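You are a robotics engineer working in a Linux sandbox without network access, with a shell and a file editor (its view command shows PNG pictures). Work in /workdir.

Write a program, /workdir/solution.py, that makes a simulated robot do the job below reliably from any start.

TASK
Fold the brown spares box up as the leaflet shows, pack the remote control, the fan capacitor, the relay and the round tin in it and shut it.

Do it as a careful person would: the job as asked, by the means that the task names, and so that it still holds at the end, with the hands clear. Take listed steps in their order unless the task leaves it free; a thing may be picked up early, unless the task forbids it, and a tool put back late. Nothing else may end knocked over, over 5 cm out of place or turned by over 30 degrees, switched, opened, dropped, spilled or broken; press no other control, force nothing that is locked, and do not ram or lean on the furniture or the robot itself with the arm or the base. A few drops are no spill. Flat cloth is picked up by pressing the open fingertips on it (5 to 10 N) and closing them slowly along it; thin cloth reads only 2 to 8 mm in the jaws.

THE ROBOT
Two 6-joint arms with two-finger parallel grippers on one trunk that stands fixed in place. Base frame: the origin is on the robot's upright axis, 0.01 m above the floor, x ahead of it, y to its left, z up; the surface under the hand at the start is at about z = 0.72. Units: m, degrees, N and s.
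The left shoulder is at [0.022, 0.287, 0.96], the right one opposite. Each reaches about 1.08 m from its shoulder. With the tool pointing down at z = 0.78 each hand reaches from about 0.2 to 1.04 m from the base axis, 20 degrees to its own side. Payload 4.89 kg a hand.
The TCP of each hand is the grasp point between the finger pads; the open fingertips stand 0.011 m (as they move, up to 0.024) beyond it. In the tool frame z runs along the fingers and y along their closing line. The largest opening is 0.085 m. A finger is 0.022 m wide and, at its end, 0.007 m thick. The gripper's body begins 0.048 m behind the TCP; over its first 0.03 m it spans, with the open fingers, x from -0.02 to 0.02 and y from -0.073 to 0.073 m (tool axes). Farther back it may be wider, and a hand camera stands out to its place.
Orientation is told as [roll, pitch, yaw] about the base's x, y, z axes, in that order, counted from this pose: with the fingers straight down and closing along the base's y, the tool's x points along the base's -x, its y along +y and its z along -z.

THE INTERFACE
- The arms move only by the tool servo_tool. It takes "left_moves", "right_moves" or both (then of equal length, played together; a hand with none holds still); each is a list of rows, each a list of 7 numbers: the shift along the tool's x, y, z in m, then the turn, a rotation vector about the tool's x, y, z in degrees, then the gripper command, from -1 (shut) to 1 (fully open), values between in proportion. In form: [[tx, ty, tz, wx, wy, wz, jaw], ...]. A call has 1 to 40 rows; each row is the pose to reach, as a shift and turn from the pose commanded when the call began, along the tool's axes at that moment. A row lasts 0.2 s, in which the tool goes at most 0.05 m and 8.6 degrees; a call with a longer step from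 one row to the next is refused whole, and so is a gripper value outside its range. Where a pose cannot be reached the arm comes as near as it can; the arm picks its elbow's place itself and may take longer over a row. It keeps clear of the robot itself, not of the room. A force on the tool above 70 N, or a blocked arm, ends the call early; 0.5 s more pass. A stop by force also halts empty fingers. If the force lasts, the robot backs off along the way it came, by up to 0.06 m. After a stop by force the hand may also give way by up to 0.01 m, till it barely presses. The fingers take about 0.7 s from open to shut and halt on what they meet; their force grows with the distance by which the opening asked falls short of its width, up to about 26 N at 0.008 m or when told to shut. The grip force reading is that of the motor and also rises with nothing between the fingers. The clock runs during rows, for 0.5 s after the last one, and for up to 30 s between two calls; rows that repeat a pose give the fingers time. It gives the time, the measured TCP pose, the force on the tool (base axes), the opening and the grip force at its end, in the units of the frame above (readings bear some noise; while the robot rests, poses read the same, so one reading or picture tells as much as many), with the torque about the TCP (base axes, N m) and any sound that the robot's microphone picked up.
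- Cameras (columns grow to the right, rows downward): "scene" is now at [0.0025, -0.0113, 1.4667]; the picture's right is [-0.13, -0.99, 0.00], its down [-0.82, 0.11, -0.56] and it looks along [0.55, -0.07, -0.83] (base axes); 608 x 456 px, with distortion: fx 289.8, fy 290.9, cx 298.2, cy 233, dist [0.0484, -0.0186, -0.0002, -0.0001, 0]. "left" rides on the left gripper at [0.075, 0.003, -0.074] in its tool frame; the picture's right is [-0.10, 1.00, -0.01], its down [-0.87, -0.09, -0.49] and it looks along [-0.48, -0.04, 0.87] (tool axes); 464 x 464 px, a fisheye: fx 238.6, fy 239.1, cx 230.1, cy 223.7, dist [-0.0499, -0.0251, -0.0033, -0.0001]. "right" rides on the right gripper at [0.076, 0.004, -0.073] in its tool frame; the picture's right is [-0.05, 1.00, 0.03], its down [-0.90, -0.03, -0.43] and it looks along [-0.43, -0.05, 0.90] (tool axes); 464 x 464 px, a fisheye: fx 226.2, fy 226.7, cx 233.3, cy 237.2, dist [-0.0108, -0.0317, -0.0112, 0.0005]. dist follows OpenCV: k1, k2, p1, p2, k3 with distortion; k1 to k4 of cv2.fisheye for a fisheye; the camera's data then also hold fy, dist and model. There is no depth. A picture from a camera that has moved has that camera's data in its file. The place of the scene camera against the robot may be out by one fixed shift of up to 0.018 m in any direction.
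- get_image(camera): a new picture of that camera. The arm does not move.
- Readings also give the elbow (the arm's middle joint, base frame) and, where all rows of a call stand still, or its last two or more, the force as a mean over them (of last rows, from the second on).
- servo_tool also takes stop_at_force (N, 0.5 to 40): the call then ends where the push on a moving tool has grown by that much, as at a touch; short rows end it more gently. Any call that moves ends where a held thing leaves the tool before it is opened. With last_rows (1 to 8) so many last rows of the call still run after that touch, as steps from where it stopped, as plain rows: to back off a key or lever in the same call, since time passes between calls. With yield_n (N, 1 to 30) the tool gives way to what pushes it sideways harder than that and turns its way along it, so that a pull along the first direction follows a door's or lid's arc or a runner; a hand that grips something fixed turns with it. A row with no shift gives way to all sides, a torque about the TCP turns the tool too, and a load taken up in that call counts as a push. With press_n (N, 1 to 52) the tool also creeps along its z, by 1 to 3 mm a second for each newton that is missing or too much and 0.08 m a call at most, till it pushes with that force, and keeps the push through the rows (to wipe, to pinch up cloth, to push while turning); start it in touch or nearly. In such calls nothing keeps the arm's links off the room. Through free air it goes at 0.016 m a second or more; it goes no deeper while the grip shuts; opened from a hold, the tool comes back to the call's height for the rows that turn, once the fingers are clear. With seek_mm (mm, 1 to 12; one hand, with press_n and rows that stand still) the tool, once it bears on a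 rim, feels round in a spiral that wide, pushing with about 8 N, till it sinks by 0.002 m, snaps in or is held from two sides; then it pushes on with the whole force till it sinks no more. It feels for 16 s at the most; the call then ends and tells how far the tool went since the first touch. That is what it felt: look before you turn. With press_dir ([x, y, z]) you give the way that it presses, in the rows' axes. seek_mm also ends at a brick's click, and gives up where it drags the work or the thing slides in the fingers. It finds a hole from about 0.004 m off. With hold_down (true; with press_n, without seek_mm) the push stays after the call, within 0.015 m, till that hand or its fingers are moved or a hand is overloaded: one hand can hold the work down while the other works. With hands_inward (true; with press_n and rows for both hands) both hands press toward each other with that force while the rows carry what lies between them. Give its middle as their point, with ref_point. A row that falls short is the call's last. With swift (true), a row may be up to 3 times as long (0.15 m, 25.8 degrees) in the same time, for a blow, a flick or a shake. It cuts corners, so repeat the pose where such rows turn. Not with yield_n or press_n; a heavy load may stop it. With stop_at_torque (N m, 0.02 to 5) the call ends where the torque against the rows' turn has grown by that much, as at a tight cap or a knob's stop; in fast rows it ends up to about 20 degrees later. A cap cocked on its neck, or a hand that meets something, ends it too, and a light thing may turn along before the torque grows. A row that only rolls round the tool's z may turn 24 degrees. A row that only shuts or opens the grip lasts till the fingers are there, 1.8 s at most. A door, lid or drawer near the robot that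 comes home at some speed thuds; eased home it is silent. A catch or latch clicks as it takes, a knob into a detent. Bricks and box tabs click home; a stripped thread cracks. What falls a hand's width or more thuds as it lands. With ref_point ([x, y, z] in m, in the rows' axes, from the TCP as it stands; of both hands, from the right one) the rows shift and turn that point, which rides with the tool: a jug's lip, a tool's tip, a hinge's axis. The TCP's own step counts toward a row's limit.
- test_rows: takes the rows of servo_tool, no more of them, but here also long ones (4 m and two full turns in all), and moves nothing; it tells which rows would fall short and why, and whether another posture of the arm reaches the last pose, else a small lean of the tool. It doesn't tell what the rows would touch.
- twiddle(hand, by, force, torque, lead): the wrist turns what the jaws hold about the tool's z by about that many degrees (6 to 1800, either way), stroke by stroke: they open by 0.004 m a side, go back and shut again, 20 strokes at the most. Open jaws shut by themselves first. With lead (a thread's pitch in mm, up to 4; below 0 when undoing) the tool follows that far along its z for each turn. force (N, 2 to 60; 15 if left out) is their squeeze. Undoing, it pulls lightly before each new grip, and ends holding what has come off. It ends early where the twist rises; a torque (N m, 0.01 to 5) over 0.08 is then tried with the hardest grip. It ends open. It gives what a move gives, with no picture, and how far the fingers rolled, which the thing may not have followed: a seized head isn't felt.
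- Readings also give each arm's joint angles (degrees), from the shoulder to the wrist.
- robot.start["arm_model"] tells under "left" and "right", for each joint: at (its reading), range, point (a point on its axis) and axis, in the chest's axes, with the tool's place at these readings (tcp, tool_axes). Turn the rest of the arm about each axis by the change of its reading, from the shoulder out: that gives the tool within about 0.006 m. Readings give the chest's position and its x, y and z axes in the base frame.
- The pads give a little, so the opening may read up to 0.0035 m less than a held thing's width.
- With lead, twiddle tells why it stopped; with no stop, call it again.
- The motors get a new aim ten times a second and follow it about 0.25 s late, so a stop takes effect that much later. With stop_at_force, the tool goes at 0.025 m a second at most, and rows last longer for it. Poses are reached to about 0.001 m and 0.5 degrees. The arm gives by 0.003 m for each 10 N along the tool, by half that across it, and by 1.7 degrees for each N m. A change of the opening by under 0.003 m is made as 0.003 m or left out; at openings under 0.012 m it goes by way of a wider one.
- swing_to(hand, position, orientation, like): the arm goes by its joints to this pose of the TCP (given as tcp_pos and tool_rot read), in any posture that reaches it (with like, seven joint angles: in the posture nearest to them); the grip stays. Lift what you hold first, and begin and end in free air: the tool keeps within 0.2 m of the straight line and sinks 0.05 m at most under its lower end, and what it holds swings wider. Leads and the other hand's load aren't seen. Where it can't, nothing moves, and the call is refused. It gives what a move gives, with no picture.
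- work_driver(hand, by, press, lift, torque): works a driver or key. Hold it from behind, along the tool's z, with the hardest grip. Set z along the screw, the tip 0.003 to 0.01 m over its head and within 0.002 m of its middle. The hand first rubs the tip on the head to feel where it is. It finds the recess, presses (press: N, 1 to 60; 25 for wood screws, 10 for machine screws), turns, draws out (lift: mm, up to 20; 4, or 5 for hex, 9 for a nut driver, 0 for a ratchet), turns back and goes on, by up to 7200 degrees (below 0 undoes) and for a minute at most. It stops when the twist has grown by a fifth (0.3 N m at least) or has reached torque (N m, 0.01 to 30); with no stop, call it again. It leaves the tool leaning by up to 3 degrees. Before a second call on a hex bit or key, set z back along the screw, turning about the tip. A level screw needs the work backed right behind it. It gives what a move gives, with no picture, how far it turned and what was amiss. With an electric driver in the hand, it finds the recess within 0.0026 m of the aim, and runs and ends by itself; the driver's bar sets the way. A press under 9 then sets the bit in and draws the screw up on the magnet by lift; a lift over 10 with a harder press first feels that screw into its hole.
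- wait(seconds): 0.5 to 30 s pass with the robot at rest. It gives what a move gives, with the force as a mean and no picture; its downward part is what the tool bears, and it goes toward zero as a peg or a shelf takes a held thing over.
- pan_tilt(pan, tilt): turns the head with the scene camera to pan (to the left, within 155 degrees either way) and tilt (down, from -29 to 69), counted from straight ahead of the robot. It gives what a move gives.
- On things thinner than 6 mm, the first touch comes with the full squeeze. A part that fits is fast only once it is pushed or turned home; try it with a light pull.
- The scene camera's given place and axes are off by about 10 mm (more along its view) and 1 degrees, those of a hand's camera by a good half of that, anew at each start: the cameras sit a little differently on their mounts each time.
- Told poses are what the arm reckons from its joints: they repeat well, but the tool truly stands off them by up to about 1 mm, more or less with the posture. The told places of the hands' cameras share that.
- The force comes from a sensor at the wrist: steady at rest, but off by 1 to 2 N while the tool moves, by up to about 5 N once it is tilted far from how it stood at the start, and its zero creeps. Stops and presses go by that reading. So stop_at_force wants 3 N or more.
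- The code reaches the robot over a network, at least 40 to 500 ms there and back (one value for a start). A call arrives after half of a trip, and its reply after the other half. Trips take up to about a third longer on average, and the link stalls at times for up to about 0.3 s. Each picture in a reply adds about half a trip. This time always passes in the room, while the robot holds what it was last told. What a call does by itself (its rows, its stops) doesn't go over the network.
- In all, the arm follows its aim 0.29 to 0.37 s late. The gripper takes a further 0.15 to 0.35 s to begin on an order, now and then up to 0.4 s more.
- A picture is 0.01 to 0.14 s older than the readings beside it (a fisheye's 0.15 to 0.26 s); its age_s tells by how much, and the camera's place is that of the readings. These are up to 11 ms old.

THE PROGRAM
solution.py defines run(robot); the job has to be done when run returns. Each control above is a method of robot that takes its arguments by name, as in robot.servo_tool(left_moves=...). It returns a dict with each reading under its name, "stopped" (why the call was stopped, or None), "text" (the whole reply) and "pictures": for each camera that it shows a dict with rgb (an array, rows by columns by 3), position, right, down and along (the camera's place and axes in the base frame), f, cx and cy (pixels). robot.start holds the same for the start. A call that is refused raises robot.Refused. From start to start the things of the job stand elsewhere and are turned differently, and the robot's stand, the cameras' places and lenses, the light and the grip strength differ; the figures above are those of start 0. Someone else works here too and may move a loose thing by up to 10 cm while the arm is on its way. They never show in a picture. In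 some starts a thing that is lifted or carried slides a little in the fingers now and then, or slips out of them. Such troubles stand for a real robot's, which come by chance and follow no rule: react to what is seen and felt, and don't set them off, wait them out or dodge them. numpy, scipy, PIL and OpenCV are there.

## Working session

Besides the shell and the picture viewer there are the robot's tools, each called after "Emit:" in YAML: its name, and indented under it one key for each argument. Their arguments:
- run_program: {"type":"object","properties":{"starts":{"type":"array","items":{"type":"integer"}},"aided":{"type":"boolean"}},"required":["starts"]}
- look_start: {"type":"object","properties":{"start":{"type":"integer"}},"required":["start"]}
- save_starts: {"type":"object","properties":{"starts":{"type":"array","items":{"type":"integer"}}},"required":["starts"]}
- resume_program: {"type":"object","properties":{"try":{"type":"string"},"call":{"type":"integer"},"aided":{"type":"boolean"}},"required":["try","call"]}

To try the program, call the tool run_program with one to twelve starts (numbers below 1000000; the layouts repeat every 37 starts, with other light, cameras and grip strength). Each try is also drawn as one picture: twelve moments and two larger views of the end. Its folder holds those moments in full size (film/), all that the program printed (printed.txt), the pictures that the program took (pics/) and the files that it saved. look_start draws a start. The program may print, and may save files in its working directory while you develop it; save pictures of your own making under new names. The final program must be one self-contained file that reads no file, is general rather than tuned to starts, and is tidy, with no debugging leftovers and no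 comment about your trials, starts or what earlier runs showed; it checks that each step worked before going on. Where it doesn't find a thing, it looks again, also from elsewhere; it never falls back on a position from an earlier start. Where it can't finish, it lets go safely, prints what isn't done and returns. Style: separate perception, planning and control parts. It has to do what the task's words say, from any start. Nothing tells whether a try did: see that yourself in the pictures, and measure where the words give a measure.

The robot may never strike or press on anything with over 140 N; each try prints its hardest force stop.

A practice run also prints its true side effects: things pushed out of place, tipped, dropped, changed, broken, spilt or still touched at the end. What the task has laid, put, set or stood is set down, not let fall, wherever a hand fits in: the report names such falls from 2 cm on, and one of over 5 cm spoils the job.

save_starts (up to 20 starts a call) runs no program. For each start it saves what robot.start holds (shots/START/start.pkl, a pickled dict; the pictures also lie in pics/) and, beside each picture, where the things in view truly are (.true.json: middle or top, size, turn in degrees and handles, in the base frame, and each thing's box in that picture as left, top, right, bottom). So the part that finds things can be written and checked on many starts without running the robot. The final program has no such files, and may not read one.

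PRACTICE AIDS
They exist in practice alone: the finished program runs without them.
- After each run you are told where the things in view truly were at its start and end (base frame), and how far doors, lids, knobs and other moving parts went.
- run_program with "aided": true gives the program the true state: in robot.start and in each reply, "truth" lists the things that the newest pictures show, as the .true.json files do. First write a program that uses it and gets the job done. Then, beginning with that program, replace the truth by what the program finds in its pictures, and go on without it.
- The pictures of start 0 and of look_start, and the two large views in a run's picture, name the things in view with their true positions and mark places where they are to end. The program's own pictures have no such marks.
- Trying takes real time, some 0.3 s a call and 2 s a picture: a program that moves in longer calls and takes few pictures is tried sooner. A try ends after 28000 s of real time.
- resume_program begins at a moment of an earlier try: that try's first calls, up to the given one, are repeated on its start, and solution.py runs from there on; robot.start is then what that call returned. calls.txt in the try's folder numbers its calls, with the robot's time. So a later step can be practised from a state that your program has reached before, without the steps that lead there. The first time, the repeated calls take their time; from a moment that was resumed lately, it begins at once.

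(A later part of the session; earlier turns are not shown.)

```bash
cd /workdir && cat src/5_control.py src/6_job.py
```

```text
# ======================================================================================
# Control
# ======================================================================================

ROW_TIME, ROW_TURN, CALL_ROWS, CALL_TURN = 0.2, 8.0, 40, 150.0


def blend(pose, other, share):
    return Pose(pose.p + (other.p - pose.p) * share, pose.R @ turn(turn_between(pose.R, other.R), share), other.w)


def in_rows(stations, speed, flowing):
    """Spreads stations, each a pose for every moving hand, over rows; flowing rows may pass them by."""
    lengths = [max(max(np.linalg.norm(after[hand].p - pose.p) / (speed * ROW_TIME),
                       np.linalg.norm(turn_between(pose.R, after[hand].R)) / ROW_TURN, 1e-3)
                   for hand, pose in before.items()) for before, after in zip(stations, stations[1:])]
    times = np.cumsum([0, *(lengths if flowing else np.ceil(lengths))])
    rows = []
    for at in np.interp(steps(0, times[-1], 1), times, range(len(times))):
        leg = int(np.ceil(at - 1e-6)) - 1
        rows.append({hand: blend(pose, stations[leg + 1][hand], at - leg) for hand, pose in stations[leg].items()})
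    return rows


class Hands:
    """Moves the two hands through poses in the base frame and takes their pictures."""

    def __init__(self, robot):
        self.robot, self.reading, self.clicks = robot, robot.start, 0
        self.aim = {hand: self.measured(hand) for hand in HANDS}
        self.mounts = {camera: np.zeros(6) for camera in (*HANDS, "scene")}
        self.pressing, self.carrier = set(), None

    def measured(self, hand):
        R = Rotation.from_euler("xyz", self.reading[f"{hand}_tool_rot"], degrees=True).as_matrix() @ DOWN
        opening = np.clip(self.reading[f"{hand}_grip_width"] * 1000, 0, MAX_OPENING)
        return Pose(np.array(self.reading[f"{hand}_tcp_pos"]) * 1000, R, opening)

    def arm(self, hand):
        return Arm(hand, self.measured(hand))

    def aim_as_measured(self, *hands):
        for hand in hands:
            self.aim[hand] = self.measured(hand).jaws(self.aim[hand].w)

    def row(self, hand, pose):
        aim = self.aim[hand]
        jaw = np.clip(2 * pose.w / MAX_OPENING - 1, -1, 1)
        return [float(value) for value in (*aim.R.T @ (pose.p - aim.p) / 1000, *turn_between(aim.R, pose.R), jaw)]

    def play(self, paths, speed=60.0, still=1, flowing=False, **options):
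        """Moves hands through equally many poses each. Tells whether a stop_at_force ended it."""
        stations = [{hand: self.aim[hand] for hand in paths}] + [dict(zip(paths, at)) for at in zip(*paths.values())]
        rows = in_rows(stations, speed, flowing) + stations[-1:] * still
        while rows:
            call = list(itertools.takewhile(
                lambda row: all(np.linalg.norm(self.row(*item)[3:6]) < CALL_TURN for item in row.items()),
                rows[:CALL_ROWS]))
            moves = {f"{hand}_moves": [self.row(hand, row[hand]) for row in call] for hand in paths}
            self.reading = self.robot.servo_tool(**moves, **options)
            text, done = self.reading["text"], len(call)
            self.clicks += "".join(re.findall(r"heard:.*", text)).count("click")
            self.aim.update(call[-1])
            if self.reading["stopped"] or "out of reach" in text:
                self.aim_as_measured(*HANDS)
                if "left the tool" not in text:
                    if not self.reading["stopped"]:
                        raise Blocked("a pose was out of reach")
                    if "stop_at_force" in options:
                        return True
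                    raise Failed(self.reading["stopped"])
                if self.carrier:
                    self.carrier = None
                    raise Failed("the item slipped out of the fingers")
                done = int((re.findall(r"stopped in row (\d+)", text) or [done])[0])
            rows = rows[done:]
        return False

    def follow(self, hand, route):
        """Flies along a route through free air and comes to rest."""
        self.play({hand: route[:1]}, 120, still=0)
        self.play({hand: route[1:]}, 220, still=2, flowing=True)
        self.aim_as_measured(hand)

    def grip(self, hand, opening):
        self.play({hand: [self.aim[hand].jaws(opening)]})

    def press(self, hand, force, path=None):
        """Bears down with a force, along a path if one is given, and keeps it up afterwards."""
        self.play({hand: path or [self.aim[hand]]}, 40, still=5, press_n=force, hold_down=True,
                  press_dir=[float(value) for value in -self.aim[hand].R[2]])
        self.aim_as_measured(hand)
        self.pressing.add(hand)

    def ease(self, hand):
        """Ends a press, but stays in touch."""
        if hand in self.pressing:
            self.press(hand, 2)
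            self.pressing.remove(hand)

    def wait(self, seconds):
        self.reading = self.robot.wait(seconds=seconds)

    def view(self, camera):
        self.wait(0.5)
        picture = self.robot.get_image(camera=camera)["pictures"][camera]
        return View(picture, np.vstack([self.arm(hand).balls for hand in HANDS]), self.mounts[camera])


# ======================================================================================
# The job
# ======================================================================================

ATTEMPTS, LOOKS, TOUCH = 3, 3, 4.0
SURVEY = {LEFT: (((-50, 110, 290), -60), ((-30, 50, 280), 60), ((-190, 200, 230), 0)),
          RIGHT: (((-20, -90, 280), 60), ((-40, -120, 270), -60), ((-110, -260, 240), 0))}


def require(condition, trouble):
    if not condition:
        raise Failed(trouble)


class Worker:
    """The skills that the steps share: seeing the box, holding it, sliding it and making strokes."""

    def __init__(self, robot):
        self.hands = Hands(robot)
        self.box = self.planner = None
        self.holds, self.items, self.packed = {}, {}, []

    def travel(self, hand, goal, may_park=True):
        """Takes a hand to a pose; the other one makes way unless it holds the box."""
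        other, start = OTHER[hand], self.hands.measured(hand).jaws(self.hands.aim[hand].w)
        has_room = gap(Arm(hand, goal).body, self.hands.arm(other).body) > -ARM_GAP
        route = has_room and self.planner.route(hand, start, goal, self.box, self.hands.arm(other))
        if not route:
            if other in self.holds or not may_park:
                raise Blocked(f"the {hand} hand has no free way")
            self.travel(other, self.planner.parking(other, [start, goal]), False)
            return self.travel(hand, goal, False)
        self.hands.follow(hand, route)
        if np.linalg.norm(route[-1].p - goal.p) > 1:
            self.hands.play({hand: [goal]})

    def gets_to(self, hand, goal):
        """Takes a hand to a pose if it can get there, and tells so."""
        with contextlib.suppress(Blocked):
            self.travel(hand, goal)
            return True
        return False

    def make_way(self, hand, *other_poses):
        """Parks a hand, unless it holds the box."""
        parking = self.planner.parking(hand, [self.hands.aim[OTHER[hand]], *other_poses])
        if hand not in self.holds and np.linalg.norm(self.hands.aim[hand].p - parking.p) > 30:
            self.gets_to(hand, parking)

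    def perform(self, **strokes):
        """Makes the moves of one hand, or of both together."""
        rise = 0.0
        for moves in zip(*strokes.values()):
            paths = {hand: [self.box.frame(pose.shifted(z=rise)) for pose in move.poses]
                     for hand, move in zip(strokes, moves)}
            self.hands.play(paths, moves[0].speed)
            self.box = self.box.changed(**moves[0].folds)
            if moves[0].dwell:
                self.hands.wait(moves[0].dwell)
            if moves[0].gauges:
                rise = lowest(self.hands.measured(*strokes)) - self.box["z"] - CARD

    def stroke(self, hand, moves):
        self.travel(hand, self.box.frame(moves[0].poses[0]))
        self.perform(**{hand: moves})

    def view_from(self, hand, eye, target, roll=None):
        """A picture from about an eye point, or None where the hand can't get there."""
        self.make_way(OTHER[hand])
        roll = self.hands.arm(hand).roll if roll is None else roll
        pose = self.planner.viewpoint(hand, eye, target, roll, self.box, self.hands.arm(OTHER[hand]))
        return self.hands.view(hand) if pose and self.gets_to(hand, pose) else None

    def sightings(self, hand, *unknown):
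        """Looks at the box from one side after another; yields each time its place and the creases are seen."""
        loose = [name for name in PANELS if abs(self.box[name]) > 2 and not (self.box.locked and name in ROLLED)]
        self.make_way(OTHER[hand])
        poses = self.planner.best_viewpoints(hand, self.hands.aim[hand], self.box, unknown, self.hands.arm(OTHER[hand]))
        for _ in itertools.islice((pose for pose in poses if self.gets_to(hand, pose)), LOOKS):
            found = locate(self.box, self.hands.view(hand), loose, unknown)
            if found:
                self.box = found
                yield found

    def look(self, hand):
        require(any(self.sightings(hand)), "the box is not to be seen")

    def let_go(self, *hands):
        for hand in hands:
            hold = self.holds.pop(hand, None)
            if hold:
                self.hands.ease(hand)
                if hold[0].poses[0].w:
                    self.hands.grip(hand, hold[0].poses[0].w)
                self.hands.play({hand: [self.hands.aim[hand].shifted(z=15)]})

    def take_hold(self, hand, hold):
        """Sets a hand on the box, without bearing down yet."""
        self.let_go(hand)
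        self.stroke(hand, hold)
        self.holds[hand] = hold

    def slide(self, place):
        """Slides the box to a place: by a wall once one stands, till then with fingertips pressed on it."""
        for hand in (RIGHT, LEFT):
            hold = self.planner.carrying_hold(hand, grips(self.box) or LOW_HOLDS[hand], self.box, place)
            if hold:
                break
        require(hold, "the box can't be slid")
        self.let_go(*HANDS)
        self.make_way(OTHER[hand])
        self.take_hold(hand, hold)
        if grips(self.box):
            self.hands.play({hand: [passed.frame(hold[-1].poses[-1]) for passed in slide_path(self.box, place)]}, 50)
        else:
            self.hands.press(hand, 14)
            self.hands.press(hand, 14, [self.hands.aim[hand].shifted(*place.frame.o - self.box.frame.o)])
        self.box = place

    def prepare(self, force, *ways):
        """Brings the box to where a way fits and holds it down there. Gives the working hand and the strokes.

        The first phase of a way names the working hand first and the holding one second.
        """
        for phase, *_ in ways:
            _, holder = phase
            phase[holder] = sorted(phase[holder], key=lambda hold: hold is not self.holds.get(holder))
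        place, (pair, *later) = self.planner.stage(self.box, ways)
        (worker, moves), (holder, hold) = pair.items()
        if place is not self.box or self.holds.get(holder) is not hold:
            if place is not self.box:
                self.slide(place)
            self.let_go(worker)
            if self.holds.get(holder) is not hold:
                self.take_hold(holder, hold)
            self.hands.press(holder, force)
            self.look(worker)
            require(remoteness(self.box, place) < 15, "the box isn't where it was expected")
        return worker, moves, *later

    def prepare_free(self, phase):
        """Brings the box to where some strokes fit and leaves it free there. Gives the strokes."""
        place, (strokes,) = self.planner.stage(self.box, [[phase]])
        if place is not self.box:
            self.slide(place)
        self.let_go(*HANDS)
        self.look(next(iter(strokes)))
        require(remoteness(self.box, place) < 15, "the box isn't where it was expected")
        return strokes.values()

    def withdraw(self, hand):
        """Lets go of whatever a hand holds or touches, and backs it off."""
        self.hands.aim_as_measured(hand)
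        pose = self.hands.aim[hand]
        height = pose.tip[2] - self.box["z"]
        if hand == self.hands.carrier:
            self.hands.carrier = None
            self.hands.play({hand: [pose.shifted(z=-height)]}, 20, stop_at_force=TOUCH)
        elif hand in self.holds or min(height - 30, self.box.clearance(self.hands.arm(hand).balls)) > 30:
            return self.let_go(hand)
        self.hands.play({hand: [self.hands.aim[hand].backed(3)]})
        self.hands.grip(hand, min(MAX_OPENING, self.hands.measured(hand).w + 8))
        self.hands.play({hand: [within_reach(hand, self.hands.aim[hand].backed(60))]}, 40)

    def recover(self, trouble):
        """Frees both hands after some trouble, and notes a place of the box that blocked one."""
        if isinstance(trouble, Blocked):
            self.planner.awkward.append(self.box)
        for hand in sorted(HANDS, key=self.holds.__contains__) if self.box else ():
            with contextlib.suppress(Failed, self.hands.robot.Refused):
                self.withdraw(hand)


class Job(Worker):
    """The steps, in the leaflet's order. Each raises Failed unless it is seen or felt to have worked."""

    def steps(self):
        def both(label, step):
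            return [(label.format(side), functools.partial(step, side)) for side in (RIGHT, LEFT)]

        return [("find the blank", self.survey),
                *both("fold up the {} side", self.fold_side),
                *both("fold in the {} front ear", self.fold_front_ear),
                ("fold up the front wall", self.fold_front_wall),
                ("roll the front wall over and lock it", self.lock_front_wall),
                *both("fold in the {} back ear", self.fold_back_ear),
                ("fold up the back wall", self.fold_back_wall),
                *both("fold in the lid's {} wing", self.fold_wing),
                ("fold in the lid's flap", self.fold_flap),
                *((f"pack the {name}", functools.partial(self.pack, name)) for name in ITEMS),
                ("shut the box", self.shut)]

    def glance(self):
        """Finds blank and leaflet roughly, turning the head where they are not in sight."""
        views = [self.hands.view(camera) for camera in (LEFT, RIGHT, "scene")]
        matches = [find_blank(view, TABLE_GUESS) for view in views]
        for pan in (35, -35, 0):
            if max(score for score, _ in matches) < 0.45:
                self.hands.robot.pan_tilt(pan=pan, tilt=50)
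                views.append(self.hands.view("scene"))
                matches.append(find_blank(views[-1], TABLE_GUESS))
        (score, box), view = max(zip(matches, views), key=lambda match: match[0][0] + 0.1 * match[1].fisheye)
        require(score > 0.4, "the blank is not to be seen")
        self.box, _ = fit(box, [view], dict(x=20, y=20, z=20, yaw=5))
        self.planner = Planner(self.box, find_leaflet(views, self.box), None)
        return views

    def survey(self):
        """Measures the blank from several sides, which also shows how the cameras truly sit."""
        overviews = self.glance()
        views = [self.view_from(hand, *self.box.frame([eye, (0, -SIGN[hand] * 40, 0)]), roll)
                 for hand in HANDS for eye, roll in SURVEY[hand]]
        views = [view for view in views if view]
        mounts = [self.hands.mounts[hand] for hand in HANDS]
        box, shares = fit(search_box(self.box, views[0]), views, dict(x=20, y=20, z=20, yaw=5), mounts, (20, 10, 5, 3, 3))
        require(min(shares) > 0.5, "the pictures of the blank don't agree")
        fit(box, overviews[2:], {}, [self.hands.mounts["scene"]], (20, 10, 5, 3))
        views += overviews
        self.box, self.planner = box, Planner(box, find_leaflet(views, box), find_tray(views, box))

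    def check_fold(self, hand, name, least):
        require(any(box[name] >= least for box in self.sightings(hand, name)), "the fold isn't seen to have stayed")

    def fold(self, name, least, force, *ways):
        hand, moves = self.prepare(force, *ways)
        self.stroke(hand, moves)
        self.check_fold(hand, name, least)

    def fold_side(self, side):
        self.fold(f"{side}_side", 78, 48, *([{hand: side_strokes(self.box, side, hand), holder: LOW_HOLDS[holder]}]
                                            for hand, holder in OTHER.items()))

    def fold_front_ear(self, side):
        name = f"{side}_front_ear"
        self.fold(name, 72, 30, [{RIGHT: ear_strokes(self.box, name), LEFT: BACK_HOLDS}])

    def fold_front_wall(self):
        if self.box["front_wall"] < 14:
            self.stroke(RIGHT, *self.prepare_free({RIGHT: tipping_strokes(self.box)}))
            self.check_fold(RIGHT, "front_wall", 14)
        self.fold("front_wall", 42, 30, [{RIGHT: front_wall_strokes(), LEFT: BACK_HOLDS}])

    def lock_front_wall(self):
        ways = [[{RIGHT: roll_strokes(yaw, tab_stroke(yaw, lean)), LEFT: BACK_HOLDS},
                 {RIGHT: [tab_stroke(yaw, lean)], LEFT: top_holds(yaw)}]
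                for lean in (0, 15, -15, 30, -30) for yaw in (180, 0)]
        _, roll, lock = self.prepare(30, *ways)
        self.hands.clicks, tabs = 0, lock[RIGHT]
        self.stroke(RIGHT, roll)
        self.holds[RIGHT] = wall_grip(tabs[0].poses[0].R)
        self.take_hold(LEFT, lock[LEFT])
        self.hands.press(LEFT, 38)
        for _ in range(4):
            self.perform(right=tabs)
            if self.hands.clicks >= 2:
                break
        self.let_go(LEFT, RIGHT)
        self.check_fold(RIGHT, "front_wall", 84)
        self.box = self.box.changed(**ROLLED, locked=True)

    def fold_back_ear(self, side):
        name = f"{side}_back_ear"
        self.fold(name, 80, 25, [{LEFT: ear_strokes(self.box, name), RIGHT: WALL_GRIPS}])

    def fold_back_wall(self):
        _, moves = self.prepare(25, [{LEFT: back_wall_strokes(self.box), RIGHT: WALL_GRIPS}])
        self.travel(LEFT, self.box.frame(moves[0].poses[0].shifted(z=10)))
        self.hands.ease(RIGHT)
        level = self.hands.aim[RIGHT]
        edge = self.box.frame((0, WALL_FRONT, 0))
        tipping = [Frame.about(edge, self.box.frame.R[:, 0], angle)(level) for angle in range(0, 9, 2)]
        self.hands.play({RIGHT: tipping})
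        self.perform(left=moves[:2])
        self.hands.play({RIGHT: tipping[::-1]})
        self.hands.press(RIGHT, 25)
        self.perform(left=moves[2:])
        self.check_fold(LEFT, "back_wall", 35)

    def fold_wing(self, side):
        name = f"{side}_wing"
        if self.box[name] < 45:
            self.fold(name, 45, 25, [{LEFT: wing_strokes(self.box, side), RIGHT: WALL_GRIPS}])
        self.fold(name, 88, 25, [{LEFT: wing_squeezes(self.box, side), RIGHT: WALL_GRIPS}])

    def fold_flap(self):
        self.fold("flap", 50, 25, [{LEFT: flap_strokes(self.box), RIGHT: WALL_GRIPS}])

    def search_items(self):
        """Finds the items still to be packed in pictures from all round the tray."""
        require(self.planner.tray, "the tray is not to be seen")
        middle = self.planner.tray.frame.o
        views = [self.view_from(RIGHT, middle + (110 * cos(way), 110 * sin(way), 230), middle) for way in (90, 0, -90, 180)]
        wanted = [name for name in ITEMS if name not in self.packed]
        self.items = find_items([view for view in views if view], wanted, self.planner.tray)
        require(self.items, "no item is to be seen")

    def next_grasps(self):
        """The first item that has room for the fingers, and its roomiest grasps."""
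        options = {name: list(grasps(name, item, [other for other in self.items.items() if other[0] != name]))
                   for name, item in self.items.items()}
        rooms = {name: max(room for room, _, _ in options[name]) for name in options}
        name = max(rooms, key=lambda name: min(rooms[name], 3))
        return name, [option for option in options[name] if option[0] > rooms[name] - 1]

    def pick_up(self, hand, name, pick):
        """Takes an item, if it still lies where it was seen. Gives the pose in which it was taken."""
        self.travel(hand, pick.backed(SAFE_HEIGHT - 10).jaws(MAX_OPENING))
        item = confirm_item(self.hands.view(hand), name, self.items[name])
        require(item, f"the {name} isn't where it was")
        pick = item.frame(self.items[name].frame.inverse()(pick))
        self.hands.play({hand: [pick.backed(25)]}, still=2)
        require(not self.hands.play({hand: [pick]}, stop_at_force=TOUCH), "a finger met something")
        self.hands.grip(hand, 0)
        require(5 < pick.w - self.hands.measured(hand).w < 26, "the fingers didn't close on it")
        return pick

    def set_down(self, hand, pose):
        """Lowers a carried item until it touches. Lets go of it if that is near a pose, and tells so."""
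        self.travel(hand, pose.backed(SAFE_HEIGHT - 10).jaws(0))
        self.hands.play({hand: [pose.backed(-4).jaws(0)]}, 20, stop_at_force=TOUCH)
        landed = self.hands.measured(hand).p[2] < pose.p[2] + 12
        if landed:
            self.hands.carrier = None
            self.hands.grip(hand, self.hands.measured(hand).w + 8)
        self.hands.play({hand: [self.hands.aim[hand].backed(30)]})
        return landed

    def pack_one(self):
        self.let_go(*HANDS)
        self.look(RIGHT)
        if not self.items:
            self.search_items()
        name, options = self.next_grasps()
        place, hand, pick, put = self.planner.transfer(self.box, options)
        if place is not self.box:
            self.slide(place)
            self.let_go(*HANDS)
            self.look(hand)
        self.make_way(OTHER[hand], pick, self.box.frame(put))
        pick = self.pick_up(hand, name, pick)
        self.hands.carrier = hand
        if not self.set_down(hand, self.box.frame(put)):
            self.set_down(hand, pick)
            raise Failed("something is in the way in the box")
        self.packed.append(name)
        del self.items[name]

    def pack(self, name):
        try:
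            while name not in self.packed:
                self.pack_one()
        except Failed:
            self.items = {}
            raise

    def shut(self):
        lid, tuck = self.prepare_free({LEFT: lid_strokes(self.box), RIGHT: tuck_strokes(self.box)})
        self.stroke(RIGHT, tuck[:1])
        self.stroke(LEFT, lid[:3])
        self.perform(right=tuck[1:3])
        self.perform(left=lid[3:4], right=tuck[3:4])
        self.perform(right=tuck[4:])
        self.perform(left=lid[4:])
        self.check_fold(RIGHT, "lid", 86)


def attempt(job, label, step):
    """Tries a step until it has worked. Tells whether it has."""
    for _ in range(ATTEMPTS):
        try:
            step()
            job.planner.awkward.clear()
            return True
        except (Failed, job.hands.robot.Refused) as trouble:
            print(f"{label}: {trouble}")
            job.recover(trouble)
    return False


def run(robot):
    job = Job(robot)
    left_to_do = job.steps()
    while left_to_do and attempt(job, *left_to_do[0]):
        del left_to_do[0]
    print("Not done: " + "; ".join(label for label, _ in left_to_do) if left_to_do else "The box is packed and shut.")
```

```bash
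cd /workdir && cat src/1_perception.py
```

```text
# ======================================================================================
# Perception
# ======================================================================================

TABLE_GUESS = 725.0
CARD_WARMTH = 0.3


def unclipped(rgb):
    """A picture with the red put back that overexposed card has lost."""
    red, green, blue = np.moveaxis(rgb, -1, 0)
    clipped = np.clip((red / max(np.percentile(red, 99), 205) - 0.96) / 0.025, 0, 1)
    return np.dstack([red + clipped * np.maximum(1.17 * green - red, 0), green, blue]).astype(np.float32)


class View:
    """A picture and its camera; mount is a correction (shift, turn) in the camera's own axes."""

    def __init__(self, picture, robot_balls, mount=np.zeros(6)):
        self.picture, self.mount = picture, mount
        self.told = Frame(np.array(picture["position"]) * 1000,
                          np.column_stack([unit(np.array(picture[k])) for k in ("right", "down", "along")]))
        self.rgb = unclipped(cv2.GaussianBlur(np.asarray(picture["rgb"], np.float32), (0, 0), 0.7)) + 4
        self.focal = np.array([picture["f"], picture.get("fy", picture["f"])])
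        self.centre = np.array([picture["cx"], picture["cy"]])
        self.dist = np.array(picture.get("dist", np.zeros(5)), float)
        self.fisheye = picture.get("model") == "fisheye"
        self.warmth = np.log((self.rgb[..., 0] + 8) / (self.rgb[..., 2] + 8))
        self.clear = self.clear_pixels(robot_balls)

    @property
    def camera(self):
        return self.told(Frame(self.mount[:3], turn(self.mount[3:], 1)))

    def project(self, points):
        x, y, z = np.moveaxis(self.camera.inverse()(points), -1, 0)
        k, off_axis = self.dist, np.hypot(x, y) + 1e-9
        if self.fisheye:
            angle = np.arctan2(off_axis, z)
            radius = np.where(angle < 1.15, angle * np.polyval([*k[::-1], 1], angle ** 2), 9)
        else:
            slope = off_axis / np.maximum(z, 1)
            radius = np.where(slope < 1.5, slope * np.polyval([k[4], k[1], k[0], 1], slope ** 2), 9)
        return self.centre + self.focal * np.stack([x, y], -1) * (radius / off_axis)[..., None]

    def rays(self, pixels):
        lens = cv2.fisheye if self.fisheye else cv2
        flat = lens.undistortPoints(((pixels - self.centre) / self.focal)[:, None], np.eye(3), self.dist)[:, 0]
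        return unit(np.c_[flat, np.ones(len(flat))]) @ self.camera.R.T

    def clear_pixels(self, robot_balls):
        """One where the picture shows the room, zero at its rim and where the robot is in the way."""
        height, width = self.warmth.shape
        pixels = grid((1.5, width), (1.5, height), 0, 4)[..., :2]
        in_lens = np.linalg.norm((pixels - self.centre) / self.focal, axis=-1) < (0.96 if self.fisheye else 2)
        clear = np.zeros(in_lens.shape, np.float32)
        clear[in_lens] = ~hidden(self.camera.o, self.rays(pixels[in_lens]), robot_balls)
        return cv2.resize(np.pad(clear[1:-1, 1:-1], 1), (width, height))

    def shows(self, pixels):
        return sample(self.clear, pixels.reshape(len(pixels), -1, 2)).reshape(pixels.shape[:-1]) > 0.9

    def values(self, image, points):
        """An image's values at a two-dimensional array of points, and where the picture shows them."""
        pixels = self.project(points)
        return sample(image, pixels), self.shows(pixels)


def sample(image, pixels):
    """An image's values at a two-dimensional array of pixels."""
    return cv2.remap(image, pixels.astype(np.float32), None, cv2.INTER_LINEAR)


def grid(x_range, y_range, z, cell):
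    x, y = np.meshgrid(np.arange(*x_range, cell), np.arange(*y_range, cell))
    return np.stack([x, y, np.full(x.shape, z)], -1).astype(float)


def find_blank(view, table):
    """The best match of the flat blank anywhere on the table, with a score of up to one."""
    cell, half = 6.0, 60
    points = grid((-250, 1500), (-1100, 1400), table + CARD, cell)
    warmth, seen = view.values(cv2.medianBlur(view.warmth, 3), points)
    bright = seen & (view.values(view.rgb[..., 1], points)[0] > 70)
    if bright.sum() < 500:
        return 0.0, None
    card_level = np.sort(warmth[bright])[-min(900, bright.sum() // 4)]
    brown = np.clip((warmth - card_level) / CARD_WARMTH * 4 + 2, -1, 1)
    evidence = np.where(seen, np.where(bright, brown, -1), 0).astype(np.float32)
    best = (0.0, None)
    for yaw in range(-180, 180, 5):
        shape = np.zeros((2 * half + 1,) * 2, np.uint8)
        for panel in PANELS.values():
            cv2.fillConvexPoly(shape, np.int32(np.round(panel.outline @ turn(Z, yaw)[:2, :2].T / cell + half)), 1)
        rim = cv2.dilate(shape, np.ones((9, 9))) - shape
        scores = cv2.matchTemplate(evidence, np.float32(shape / shape.sum() - rim / rim.sum()) / 2, cv2.TM_CCORR)
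        _, score, _, (column, row) = cv2.minMaxLoc(scores)
        if score > best[0]:
            x, y, _ = points[row + half, column + half]
            best = (score, Box(x=x, y=y, z=table, yaw=yaw))
    return best


class Contour:
    """The points of the box model that make an edge in a view."""

    def __init__(self, box, view):
        self.view, self.edges = view, np.arange(len(EDGE_POINTS))
        eye, middles = view.camera.o, box.rim()
        edge_seen, top_seen = (((box.rim(way) - middles) * (eye - middles)).sum(1) > 0 for way in (EDGE_OUTWARD, Z))
        self.corners = np.outer(np.where(edge_seen == top_seen, -CARD / 2, CARD / 2), Z)
        self.pixels, along, within = (view.project(box.rim(offsets)) for offsets in (
            self.corners, self.corners + np.cross(EDGE_OUTWARD, Z), -EDGE_OUTWARD * CARD / 2))
        self.normals = unit(along - self.pixels)[:, ::-1] * (1, -1)
        self.normals *= np.sign((self.normals * (self.pixels - within)).sum(1))[:, None]
        beyond = [box.depth(eye, view.rays(self.pixels + self.normals * out)) for out in (1, 4)]
        self.against_room = np.isinf(np.minimum(*beyond))
        self.keep((beyond[0] > np.linalg.norm(middles - eye, axis=1) + 8) & view.shows(self.pixels))

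    def keep(self, chosen):
        for name in ("edges", "corners", "pixels", "normals", "against_room"):
            setattr(self, name, getattr(self, name)[chosen])

    def profiles(self, image, offsets):
        return sample(image, self.pixels[:, None] + self.normals[:, None] * offsets[:, None])

    def snap(self, reach):
        """Moves the outer contour to where card gives way to something else, within reach pixels."""
        self.keep(self.against_room)
        self.count = len(self.pixels)
        if not self.count:
            return self
        offsets = np.arange(-reach - 3, reach + 3.1, 0.5)
        warmth, rgb = self.profiles(self.view.warmth, offsets), self.profiles(self.view.rgb, offsets)
        neutral = np.median(warmth[:, -3:])
        brown = rgb[..., 0] - np.exp(neutral) * rgb[..., 2]
        drop = np.maximum(brown[:, 5:-7] - brown[:, 7:-5], 0)
        inside, outside = (warmth[:, :-12] - neutral) / CARD_WARMTH, (warmth[:, 12:] - neutral) / CARD_WARMTH
        likely = drop * (inside > 0.25) * (outside < 0.65) * (inside - outside > 0.25)
        offsets = offsets[6:-6]
        peak = offsets[(likely / (1 + (offsets / reach) ** 2)).argmax(1)]
        weights = drop ** 2 * (abs(offsets - peak[:, None]) < 1.6) + 1e-9
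        self.pixels = self.pixels + self.normals * (weights @ offsets / weights.sum(1))[:, None]
        self.keep(likely.max(1) > 2)
        return self

    def errors(self, box):
        return ((self.view.project(box.rim(self.corners, self.edges)) - self.pixels) * self.normals).sum(1)


def fit(box, views, spreads, mounts=(), reaches=(12, 6, 3, 3)):
    """Fits the box's outer contour to pictures.

    spreads names the values that may change, each with its likely error; mounts are camera
    corrections to fit in place. Gives the box and the share of the contour that each view confirms.
    """
    names = list(spreads)
    prior = np.array([box[name] for name in names] + [0.0] * 6 * len(mounts))
    scale = np.array(list(spreads.values()) + [6, 6, 6, 0.7, 0.7, 0.7] * len(mounts), float)
    values = np.concatenate([prior[:len(names)], *mounts])

    def unpack(values):
        for mount, fitted in zip(mounts, values[len(names):].reshape(-1, 6)):
            mount[:] = fitted
        return box.changed(**dict(zip(names, values)))

    def residuals(values, tolerance):
        fitted = unpack(values)
        errors = np.concatenate([contour.errors(fitted) for contour in contours])
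        tempered = np.sign(errors) * tolerance * np.sqrt(np.log1p((errors / tolerance) ** 2))
        return np.r_[tempered, (values - prior) / scale]

    for reach in reaches:
        contours = [Contour(unpack(values), view).snap(reach) for view in views]
        values = least_squares(residuals, values, x_scale=scale, args=[reach / 4], max_nfev=12).x
    fitted = unpack(values)
    return fitted, [(abs(contour.errors(fitted)) < 1.2).sum() / max(contour.count, 25) for contour in contours]


def search_box(box, view):
    """The place near the believed one where the box's outer contour suits a picture best."""
    contour = Contour(box, view)
    contour.keep(contour.against_room)
    if len(contour.pixels) < 10:
        return box
    distances = np.linalg.norm(box.rim()[contour.edges] - view.camera.o, axis=1)[:, None]
    inner, outer = (box.frame.inverse()(view.camera.o + distances * view.rays(contour.pixels + contour.normals * out))
                    for out in (-7, 7))
    middles = box.frame(grid((-120, 121), (-120, 121), 0, 8).reshape(-1, 1, 3))
    matches = []
    for yaw in box["yaw"] + np.arange(-32, 33, 4):
        (card, seen), (room, also_seen) = (view.values(view.warmth, middles + points @ turn(Z, yaw).T)
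                                           for points in (inner, outer))
        scores = (np.clip(card - room, -CARD_WARMTH / 2, CARD_WARMTH / 2) * seen * also_seen).sum(1)
        matches.append((scores.max(), yaw, *middles[scores.argmax(), 0, :2]))
    _, yaw, x, y = max(matches)
    return box.changed(x=x, y=y, yaw=yaw)


def crease_angle(box, view, name):
    """The angle of a crease at which the panels beyond it cover the card in a picture and end at sharp edges."""
    angles, edges = np.arange(-15.0, 120.0, 1.5), edges_beyond(name)
    boxes = [box.changed(**{name: angle}) for angle in angles]
    sweep = np.array([folded.rim(edges=edges) for folded in boxes])
    travel = np.linalg.norm(sweep[-1] - sweep[0], axis=1)
    outermost = np.argsort(-travel)[:np.sum(travel > 0.55 * travel.max())]
    outermost = outermost[::1 + len(outermost) // 25]
    pixels = view.project(sweep[:, outermost]).reshape(-1, 2)
    pixels = pixels[view.shows(pixels)]
    if not len(pixels):
        return 0.0
    rays, brown = view.rays(pixels), brownness(box, view, pixels)
    shades = np.log(view.rgb.mean(2) + 15)

    def score(folded):
        contour = Contour(folded, view)
        contour.keep(np.isin(contour.edges, edges[outermost]))
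        covered = brown @ np.isfinite(folded.depth(view.camera.o, rays))
        if not len(contour.pixels):
            return covered
        slopes = abs(np.diff(contour.profiles(shades, np.arange(-1.5, 5, 3))))
        return covered + 4 * np.clip((slopes[:, 0] - slopes[:, 1]) / 0.15, 0, 1).sum()

    return max(boxes, key=score)[name]


def brownness(box, view, pixels):
    """From -1 where pixels have the colour of the room round the box to 1 where they have the card's."""
    contour = Contour(box, view)
    room = np.median(contour.profiles(view.warmth, np.array([6.0]))[contour.against_room])
    warmth, red = (sample(image, pixels[None])[0] for image in (view.warmth, view.rgb[..., 0]))
    return np.clip((warmth - room) / CARD_WARMTH * 4 - 2, -1, 1) * np.clip(red / 25 - 1, 0, 1)


def locate(box, view, loose, unknown):
    """The box as a picture shows it, or None. Loose creases may be a little off, unknown ones anywhere."""
    place = dict(x=6, y=6, yaw=2)
    for search in (False, True):
        found, _ = fit(search_box(box, view) if search else box, [view], place, reaches=(12, 6))
        for name in unknown:
            found = found.changed(**{name: crease_angle(found, view, name)})
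        found, (share,) = fit(found, [view], {**place, **dict.fromkeys(loose, 1.5)}, reaches=(6, 3, 3))
        if share > 0.6:
            return found
    return None


LEAFLET_WIDTH, LEAFLET_HEIGHT, LEAFLET_LEAN, LEAFLET_STAND = 428.0, 304.0, 29.0, 110.0


def find_leaflet(views, box):
    """The block that holds the leaflet: a bright sheet that leans back on its stand."""
    def rim(inset):
        along, edge = (np.arange(10) - 4.5) / 10, np.full(10, 0.5)
        across, up = np.r_[along, along, edge, -edge], np.r_[edge, -edge, along, along]
        sheet = np.c_[0 * up, across * (LEAFLET_WIDTH - 2 * inset), up * (LEAFLET_HEIGHT - 2 * inset)]
        return sheet + (0, 0, LEAFLET_HEIGHT / 2)

    def scores(feet, R, inset):
        total = 0.0
        for view in views:
            (sheet, seen), (room, also_seen) = (view.values(view.rgb[..., 2], feet + rim(by) @ R.T)
                                                for by in (inset, -inset))
            total = total + (np.clip(np.log((sheet + 8) / (room + 8)), -0.25, 0.25) * seen * also_seen).sum(1)
        return total

    foot, yaw = box.frame((250, 0, 0)), box["yaw"]
    for cell, span, yaw_span in ((15, 300, 70), (4, 20, 6)):
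        feet = foot + grid((-span, span + 1), (-span, span + 1), 0, cell).reshape(-1, 1, 3)
        feet = feet[box.frame.inverse()(feet[:, 0])[:, 0] > HALF_WIDTH]
        yaws = yaw + np.arange(-yaw_span, yaw_span + 1, cell / 3)
        table = np.array([scores(feet, turn(Z, yaw) @ turn(Y, LEAFLET_LEAN), cell + 3) for yaw in yaws])
        yaw, foot = yaws[table.max(1).argmax()], feet[table.max(0).argmax(), 0]
    R = turn(Z, yaw) @ turn(Y, LEAFLET_LEAN)
    size = np.array([LEAFLET_STAND, LEAFLET_WIDTH, LEAFLET_HEIGHT])
    return Block(Frame(foot + R @ (size * (0.5, 0, 0.5)), R), size)


TRAY_HEIGHT, TRAY_FLOOR = 12.0, 4.0


def find_tray(views, box):
    """The block of the blue tray, or None."""
    cell = 3.0
    points = box.frame(grid((-600, 600), (-800, 300), TRAY_HEIGHT * 0.75, cell))
    votes = 0.0
    for view in views:
        warmth, seen = view.values(view.warmth, points)
        lit = seen & (view.values(view.rgb[..., 2], points)[0] > 50)
        if lit.any():
            votes = votes + seen * np.where(lit & (warmth < np.median(warmth[lit]) - 0.2), 1.2, -1.0)
    blue = cv2.morphologyEx(np.uint8(votes > 0), cv2.MORPH_OPEN, np.ones((2, 2)))
    blue = cv2.morphologyEx(blue, cv2.MORPH_CLOSE, np.ones((5, 5)))
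    for shape in sorted(cv2.findContours(blue, cv2.RETR_EXTERNAL, cv2.CHAIN_APPROX_SIMPLE)[0],
                        key=cv2.contourArea, reverse=True):
        (column, row), sides, yaw = cv2.minAreaRect(shape)
        if 140 < min(sides) * cell and max(sides) * cell < 300:
            middle = points[round(row), round(column)] - Z * TRAY_HEIGHT / 4
            return Block(Frame(middle, turn(Z, box["yaw"] + yaw)), np.array([*np.multiply(sides, cell), TRAY_HEIGHT]))
    return None
```

```bash
cd /workdir && cat src/4_planner.py
```

```text
# ======================================================================================
# Planning: where the box has to stand, which strokes fit, and the ways between them
# ======================================================================================

ARM_GAP, CARD_GAP, SAFE_HEIGHT, VIEW_DISTANCE = 5.0, 16.0, 80.0, 180.0
PARKING = {LEFT: (370,), RIGHT: (-370, -550, -730)}
DETOURS = [Z * rise for rise in (0, 60, 140, 230)] + [
    (aside * cos(way), aside * sin(way), rise)
    for aside in (50, 120, 220) for rise in (20, 90, 200) for way in range(0, 360, 45)]


def clears_card(box, stroke):
    """Whether only the pads meet the card at the end of each move."""
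    for move in stroke:
        box = box.changed(**move.folds)
        pose = box.frame(move.poses[-1])
        if box.clearance(placed(hand_balls(max(round(pose.w), 4))[1], pose)) < -2:
            return False
    return True


def edge_shifts(box, eye, names):
    """The rays from an eye to the box's edges, and how visibly each edge shifts with each named value."""
    points = box.rim()
    rays, distances = unit(points - eye), np.linalg.norm(points - eye, axis=1)
    across = unit(np.cross(rays, box.rim(np.cross(EDGE_OUTWARD, Z)) - points))
    across *= np.sign((across * (box.rim(EDGE_OUTWARD) - points)).sum(1))[:, None]
    beyond = np.min([box.depth(eye, unit(points + across * out - eye)) for out in (3, 8)], 0)
    contrast = np.where(np.isinf(beyond), 1, 0.4 * (beyond > distances + 8))
    shifts = [((box.changed(**{name: box[name] + 1}).rim() - points) * across).sum(1) for name in names]
    return rays, np.transpose(shifts * contrast * np.minimum(1, 250 / distances))


def remoteness(place, other):
    """About how far the corners of the base move between two places of the box."""
    return np.linalg.norm(place.frame.o - other.frame.o) + 1.2 * abs(place["yaw"] - other["yaw"])


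def slide_path(box, place):
    """The boxes on the way from one place to another."""
    return [box.changed(**{key: box[key] + (place[key] - box[key]) * share for key in ("x", "y", "yaw")})
            for share in steps(0, 1, 0.125)]


def within_reach(hand, pose):
    """A pose, shifted toward or away from the shoulder as far as the arm needs."""
    for _ in range(6):
        arm = Arm(hand, pose)
        shift = max(0, 22 - arm.near_slack) - max(0, 12 - arm.far_slack)
        if abs(shift) < 1:
            break
        pose = pose.shifted(*arm.outward * shift)
    return pose


def glide(hand, start, goal):
    """Poses toward a goal, in which the wrist's last joint turns evenly."""
    first_roll, last_roll = Arm(hand, start).roll, Arm(hand, goal).roll
    shift, tilt = goal.p - start.p, swing(start.R[:, 2], goal.R[:, 2])
    poses = []
    for share in steps(0, 1, 1 / max(np.linalg.norm(shift) / 15, abs(last_roll - first_roll) / 8,
                                     np.linalg.norm(tilt) / 6, 1)):
        pose = within_reach(hand, Pose(start.p + shift * share, turn(tilt, share) @ start.R, goal.w))
        excess = first_roll + (last_roll - first_roll) * share - Arm(hand, pose).roll
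        poses.append(pose._replace(R=pose.R @ turn(Z, SIGN[hand] * excess)))
    return poses[:-1] + [goal]


class Planner:
    """Keeps arms and box within reach, clear of each other and clear of what else is on the table."""

    def __init__(self, home, leaflet, tray):
        self.home, self.table, self.tray = home, home["z"], tray
        unsurveyed = Block(home.frame(Frame(np.array([300.0, 650.0, 85.0]), np.eye(3))), np.array([600, 600, 170]))
        self.obstacles = [leaflet.grown(12), unsurveyed]
        self.loaded_tray = [tray.grown((4, 4, 16))] if tray else []
        corners = np.array([(x, y, -1) for x in (-1, 1) for y in (-1, 1)]) / 2
        feet = [home.frame(corners * (2 * HALF_WIDTH, 2 * LID_START, 0)), home.frame([(0, LID_END, 0)]),
                *(block.frame(corners * block.size) for block in (leaflet, tray) if block)]
        self.known_table = cv2.convexHull(np.float32(np.vstack(feet)[:, :2]))
        self.parkings = {hand: [within_reach(hand, Pose(home.frame((-80, y, 290)), axes(), 0)) for y in PARKING[hand]]
                         for hand in HANDS}
        self.awkward = []

    def slack(self, arm, over_tray=False):
        """How far an arm is from the nearest of its limits and of the obstacles."""
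        blocks = self.obstacles + ([] if over_tray else self.loaded_tray)
        return min(arm.far_slack - 8, arm.near_slack - 15, 170 - abs(arm.roll),
                   (arm.body[:, 2] - arm.body[:, 3]).min() - self.table - 2,
                   *(block.clearance(arm.balls) for block in blocks))

    def swept(self, hand, stroke, place):
        """Balls round all that an arm sweeps in a stroke, or None where it can't make the stroke."""
        balls = []
        for pose in (pose for move in stroke for pose in move.poses[:-1:4] + move.poses[-1:]):
            arm = Arm(hand, place.frame(pose))
            if self.slack(arm) < 0:
                return None
            balls.append(arm.body)
        return np.vstack(balls)

    def clears_parked(self, hand, balls):
        """Whether the other hand can park clear of an arm's balls."""
        return any(gap(balls, Arm(OTHER[hand], pose).body) > ARM_GAP for pose in self.parkings[OTHER[hand]])

    def choose(self, place, options):
        """A stroke for one hand, or for each of both, out of their options, such that the arms keep apart; or None."""
        @functools.cache
        def swept(hand, number):
            return self.swept(hand, options[hand][number], place)

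        def possible(hand):
            return ((stroke, swept(hand, number)) for number, stroke in enumerate(options.get(hand, ()))
                    if swept(hand, number) is not None)

        hand = next(iter(options))
        for stroke, balls in possible(hand):
            if OTHER[hand] not in options and self.clears_parked(hand, balls):
                return {hand: stroke}
            for other_stroke, other_balls in possible(OTHER[hand]):
                if gap(balls, other_balls) > ARM_GAP:
                    return {hand: stroke, OTHER[hand]: other_stroke}
        return None

    def box_clearance(self, box):
        rim = np.insert(box.rim(), 3, 0, 1)
        return np.array([block.clearance(rim) for block in self.obstacles + self.loaded_tray])

    def places(self, box):
        """Where the box stands, then the places near its first one that it can slide to; none that proved awkward."""
        yaws = self.home["yaw"] + np.arange(-45, 76, 15) if grips(box) else [box["yaw"]]
        middles = self.home.frame(grid((-120, 121), (-180, 101), 0, 20)).reshape(-1, 3)
        places = [box.changed(x=x, y=y, yaw=yaw) for x, y, _ in middles for yaw in yaws
                  if cv2.pointPolygonTest(self.known_table, (x, y), True) > 55]
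        least = np.minimum(self.box_clearance(box) - 1, 0)
        for place in [box, *sorted(places, key=lambda place: remoteness(place, box) + remoteness(place, self.home) / 2)]:
            if (all(remoteness(place, other) > 10 for other in self.awkward)
                    and all((self.box_clearance(passed) >= least).all() for passed in slide_path(box, place)[::-3])):
                yield place

    def stage(self, box, ways):
        """The nearest place for the box at which one of some ways to do a step fits, and the strokes of its phases.

        A way is a list of phases; a phase gives each hand the strokes that it may choose from.
        """
        ways = [[{hand: [stroke for stroke in strokes if clears_card(box, stroke)] for hand, strokes in phase.items()}
                 for phase in way] for way in ways]
        for place in self.places(box):
            for way in ways:
                chosen = list(itertools.takewhile(bool, (self.choose(place, phase) for phase in way)))
                if len(chosen) == len(way):
                    return place, chosen
        raise Failed("the hands can't get at the box")

    def carrying_hold(self, hand, holds, box, place):
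        """The first of some holds that a hand can keep while the box slides to a place, or None."""
        path = [box, *slide_path(box, place)]
        for hold in holds:
            rolls = [Arm(hand, passed.frame(hold[-1].poses[-1])).roll for passed in path]
            sweeps = (self.swept(hand, hold, passed) for passed in path)
            if (np.ptp(rolls) < 180 and clears_card(box, hold[:1])
                    and all(balls is not None and self.clears_parked(hand, balls) for balls in sweeps)):
                return hold
        return None

    def free_looks(self, hand, eye, target, box, other_arm):
        """The poses, with their arms, in which a hand has room to look from an eye at a target."""
        for pose in looking(eye, target):
            arm = Arm(hand, pose)
            if self.slack(arm) > 0 and min(box.clearance(arm.balls), gap(arm.balls, other_arm.balls)) > 15:
                yield pose, arm

    def viewpoint(self, hand, eye, target, roll, box, other_arm):
        """A pose that looks at a target from as near an eye as the arm allows, its wrist nearest to a roll."""
        outward = unit((eye - SHOULDER[hand]) * (1, 1, 0))
        for shift in (0, -30, 30, -60, 60, -100, 100, -150, 150):
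            looks = list(self.free_looks(hand, eye + outward * shift, target, box, other_arm))
            if looks:
                return min(looks, key=lambda look: abs(look[1].roll - roll))[0]
        return None

    def best_viewpoints(self, hand, now, box, creases, other_arm):
        """Poses that show the box's place and some creases, the most telling first and all well apart."""
        rim, roll, ranked = box.rim(), Arm(hand, now).roll, []
        target = np.mean([rim.mean(0)] + [rim[edges_beyond(name)].mean(0) for name in creases], 0)
        height = max(rim[:, 2].max() - self.table, WALL) + VIEW_DISTANCE
        for eye in box.frame(grid((-210, 131), (-280, 281), height, 80)).reshape(-1, 3):
            rays, shifts = edge_shifts(box, eye, ("x", "y", "yaw", *creases))
            for pose, arm in self.free_looks(hand, eye, target, box, other_arm):
                balls = np.vstack([arm.balls, other_arm.balls])
                seen = (rays @ pose.R @ CAMERA_AXIS > cos(48)) & ~hidden(eye, rays, balls)
                variance = np.trace(np.linalg.inv(shifts[seen].T @ shifts[seen] + 0.01 * np.eye(shifts.shape[1])))
                effort = np.linalg.norm(pose.p - now.p) + 3 * abs(arm.roll - roll)
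                ranked.append((np.log(variance) + effort / 2500, eye, pose))
        while ranked:
            _, eye, pose = min(ranked, key=lambda option: option[0])
            ranked = [option for option in ranked if np.linalg.norm(option[1] - eye) > 100]
            yield pose

    def transfer(self, box, options):
        """The nearest place for the box at which a hand can make one of some grasps; that hand and the grasp."""
        def reaches(hand, pose):
            arms = [Arm(hand, pose.shifted(z=rise)) for rise in (0, SAFE_HEIGHT)]
            return all(self.slack(arm, True) > 0 and self.clears_parked(hand, arm.body) for arm in arms)

        options = [(hand, pick, put) for hand in (RIGHT, LEFT) for _, pick, put in options if reaches(hand, pick)]
        for place in self.places(box):
            fitting = [(abs(Arm(hand, pick).roll - Arm(hand, place.frame(put)).roll) + 400 * (hand == LEFT), hand, pick, put)
                       for hand, pick, put in options if reaches(hand, place.frame(put))]
            if fitting:
                return place, *min(fitting, key=lambda option: option[0])[1:]
        raise Failed("no hand reaches both the item and the box")

    def parking(self, hand, other_poses):
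        """A pose high up on a hand's own side of the work, well clear of some poses of the other hand."""
        def room(pose):
            return min([gap(Arm(hand, pose).body, Arm(OTHER[hand], other).body) for other in other_poses] + [120])

        return max(self.parkings[hand], key=room)

    def route(self, hand, start, goal, box, other_arm):
        """A free way up from a start and across to a goal, or to above a low one; or None."""
        def has_room(arm):
            return min(self.slack(arm, True), gap(arm.balls, other_arm.balls)) > -4

        def free(pose):
            arm, from_ends = Arm(hand, pose), min(np.linalg.norm(pose.p - end.p) for end in (start, goal))
            return has_room(arm) and box.clearance(arm.balls) > min(CARD_GAP, from_ends / 5 - 2)

        def ways_out(end):
            rises = steps(0, max(0, self.table + SAFE_HEIGHT - end.tip[2]), 10)
            lift = (within_reach(hand, end.shifted(z=rise)) for rise in rises)
            *_, top = end, *itertools.takewhile(lambda pose: has_room(Arm(hand, pose)), lift)
            for detour in DETOURS:
                poses = glide(hand, top, within_reach(hand, top.shifted(*detour)))
                if all(map(free, poses)):
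                    yield [top] + poses

        for out, back in zip(ways_out(start), ways_out(goal)):
            across = glide(hand, out[-1], back[-1])
            if all(map(free, across)):
                return out + across + back[::-1]
        return None
```

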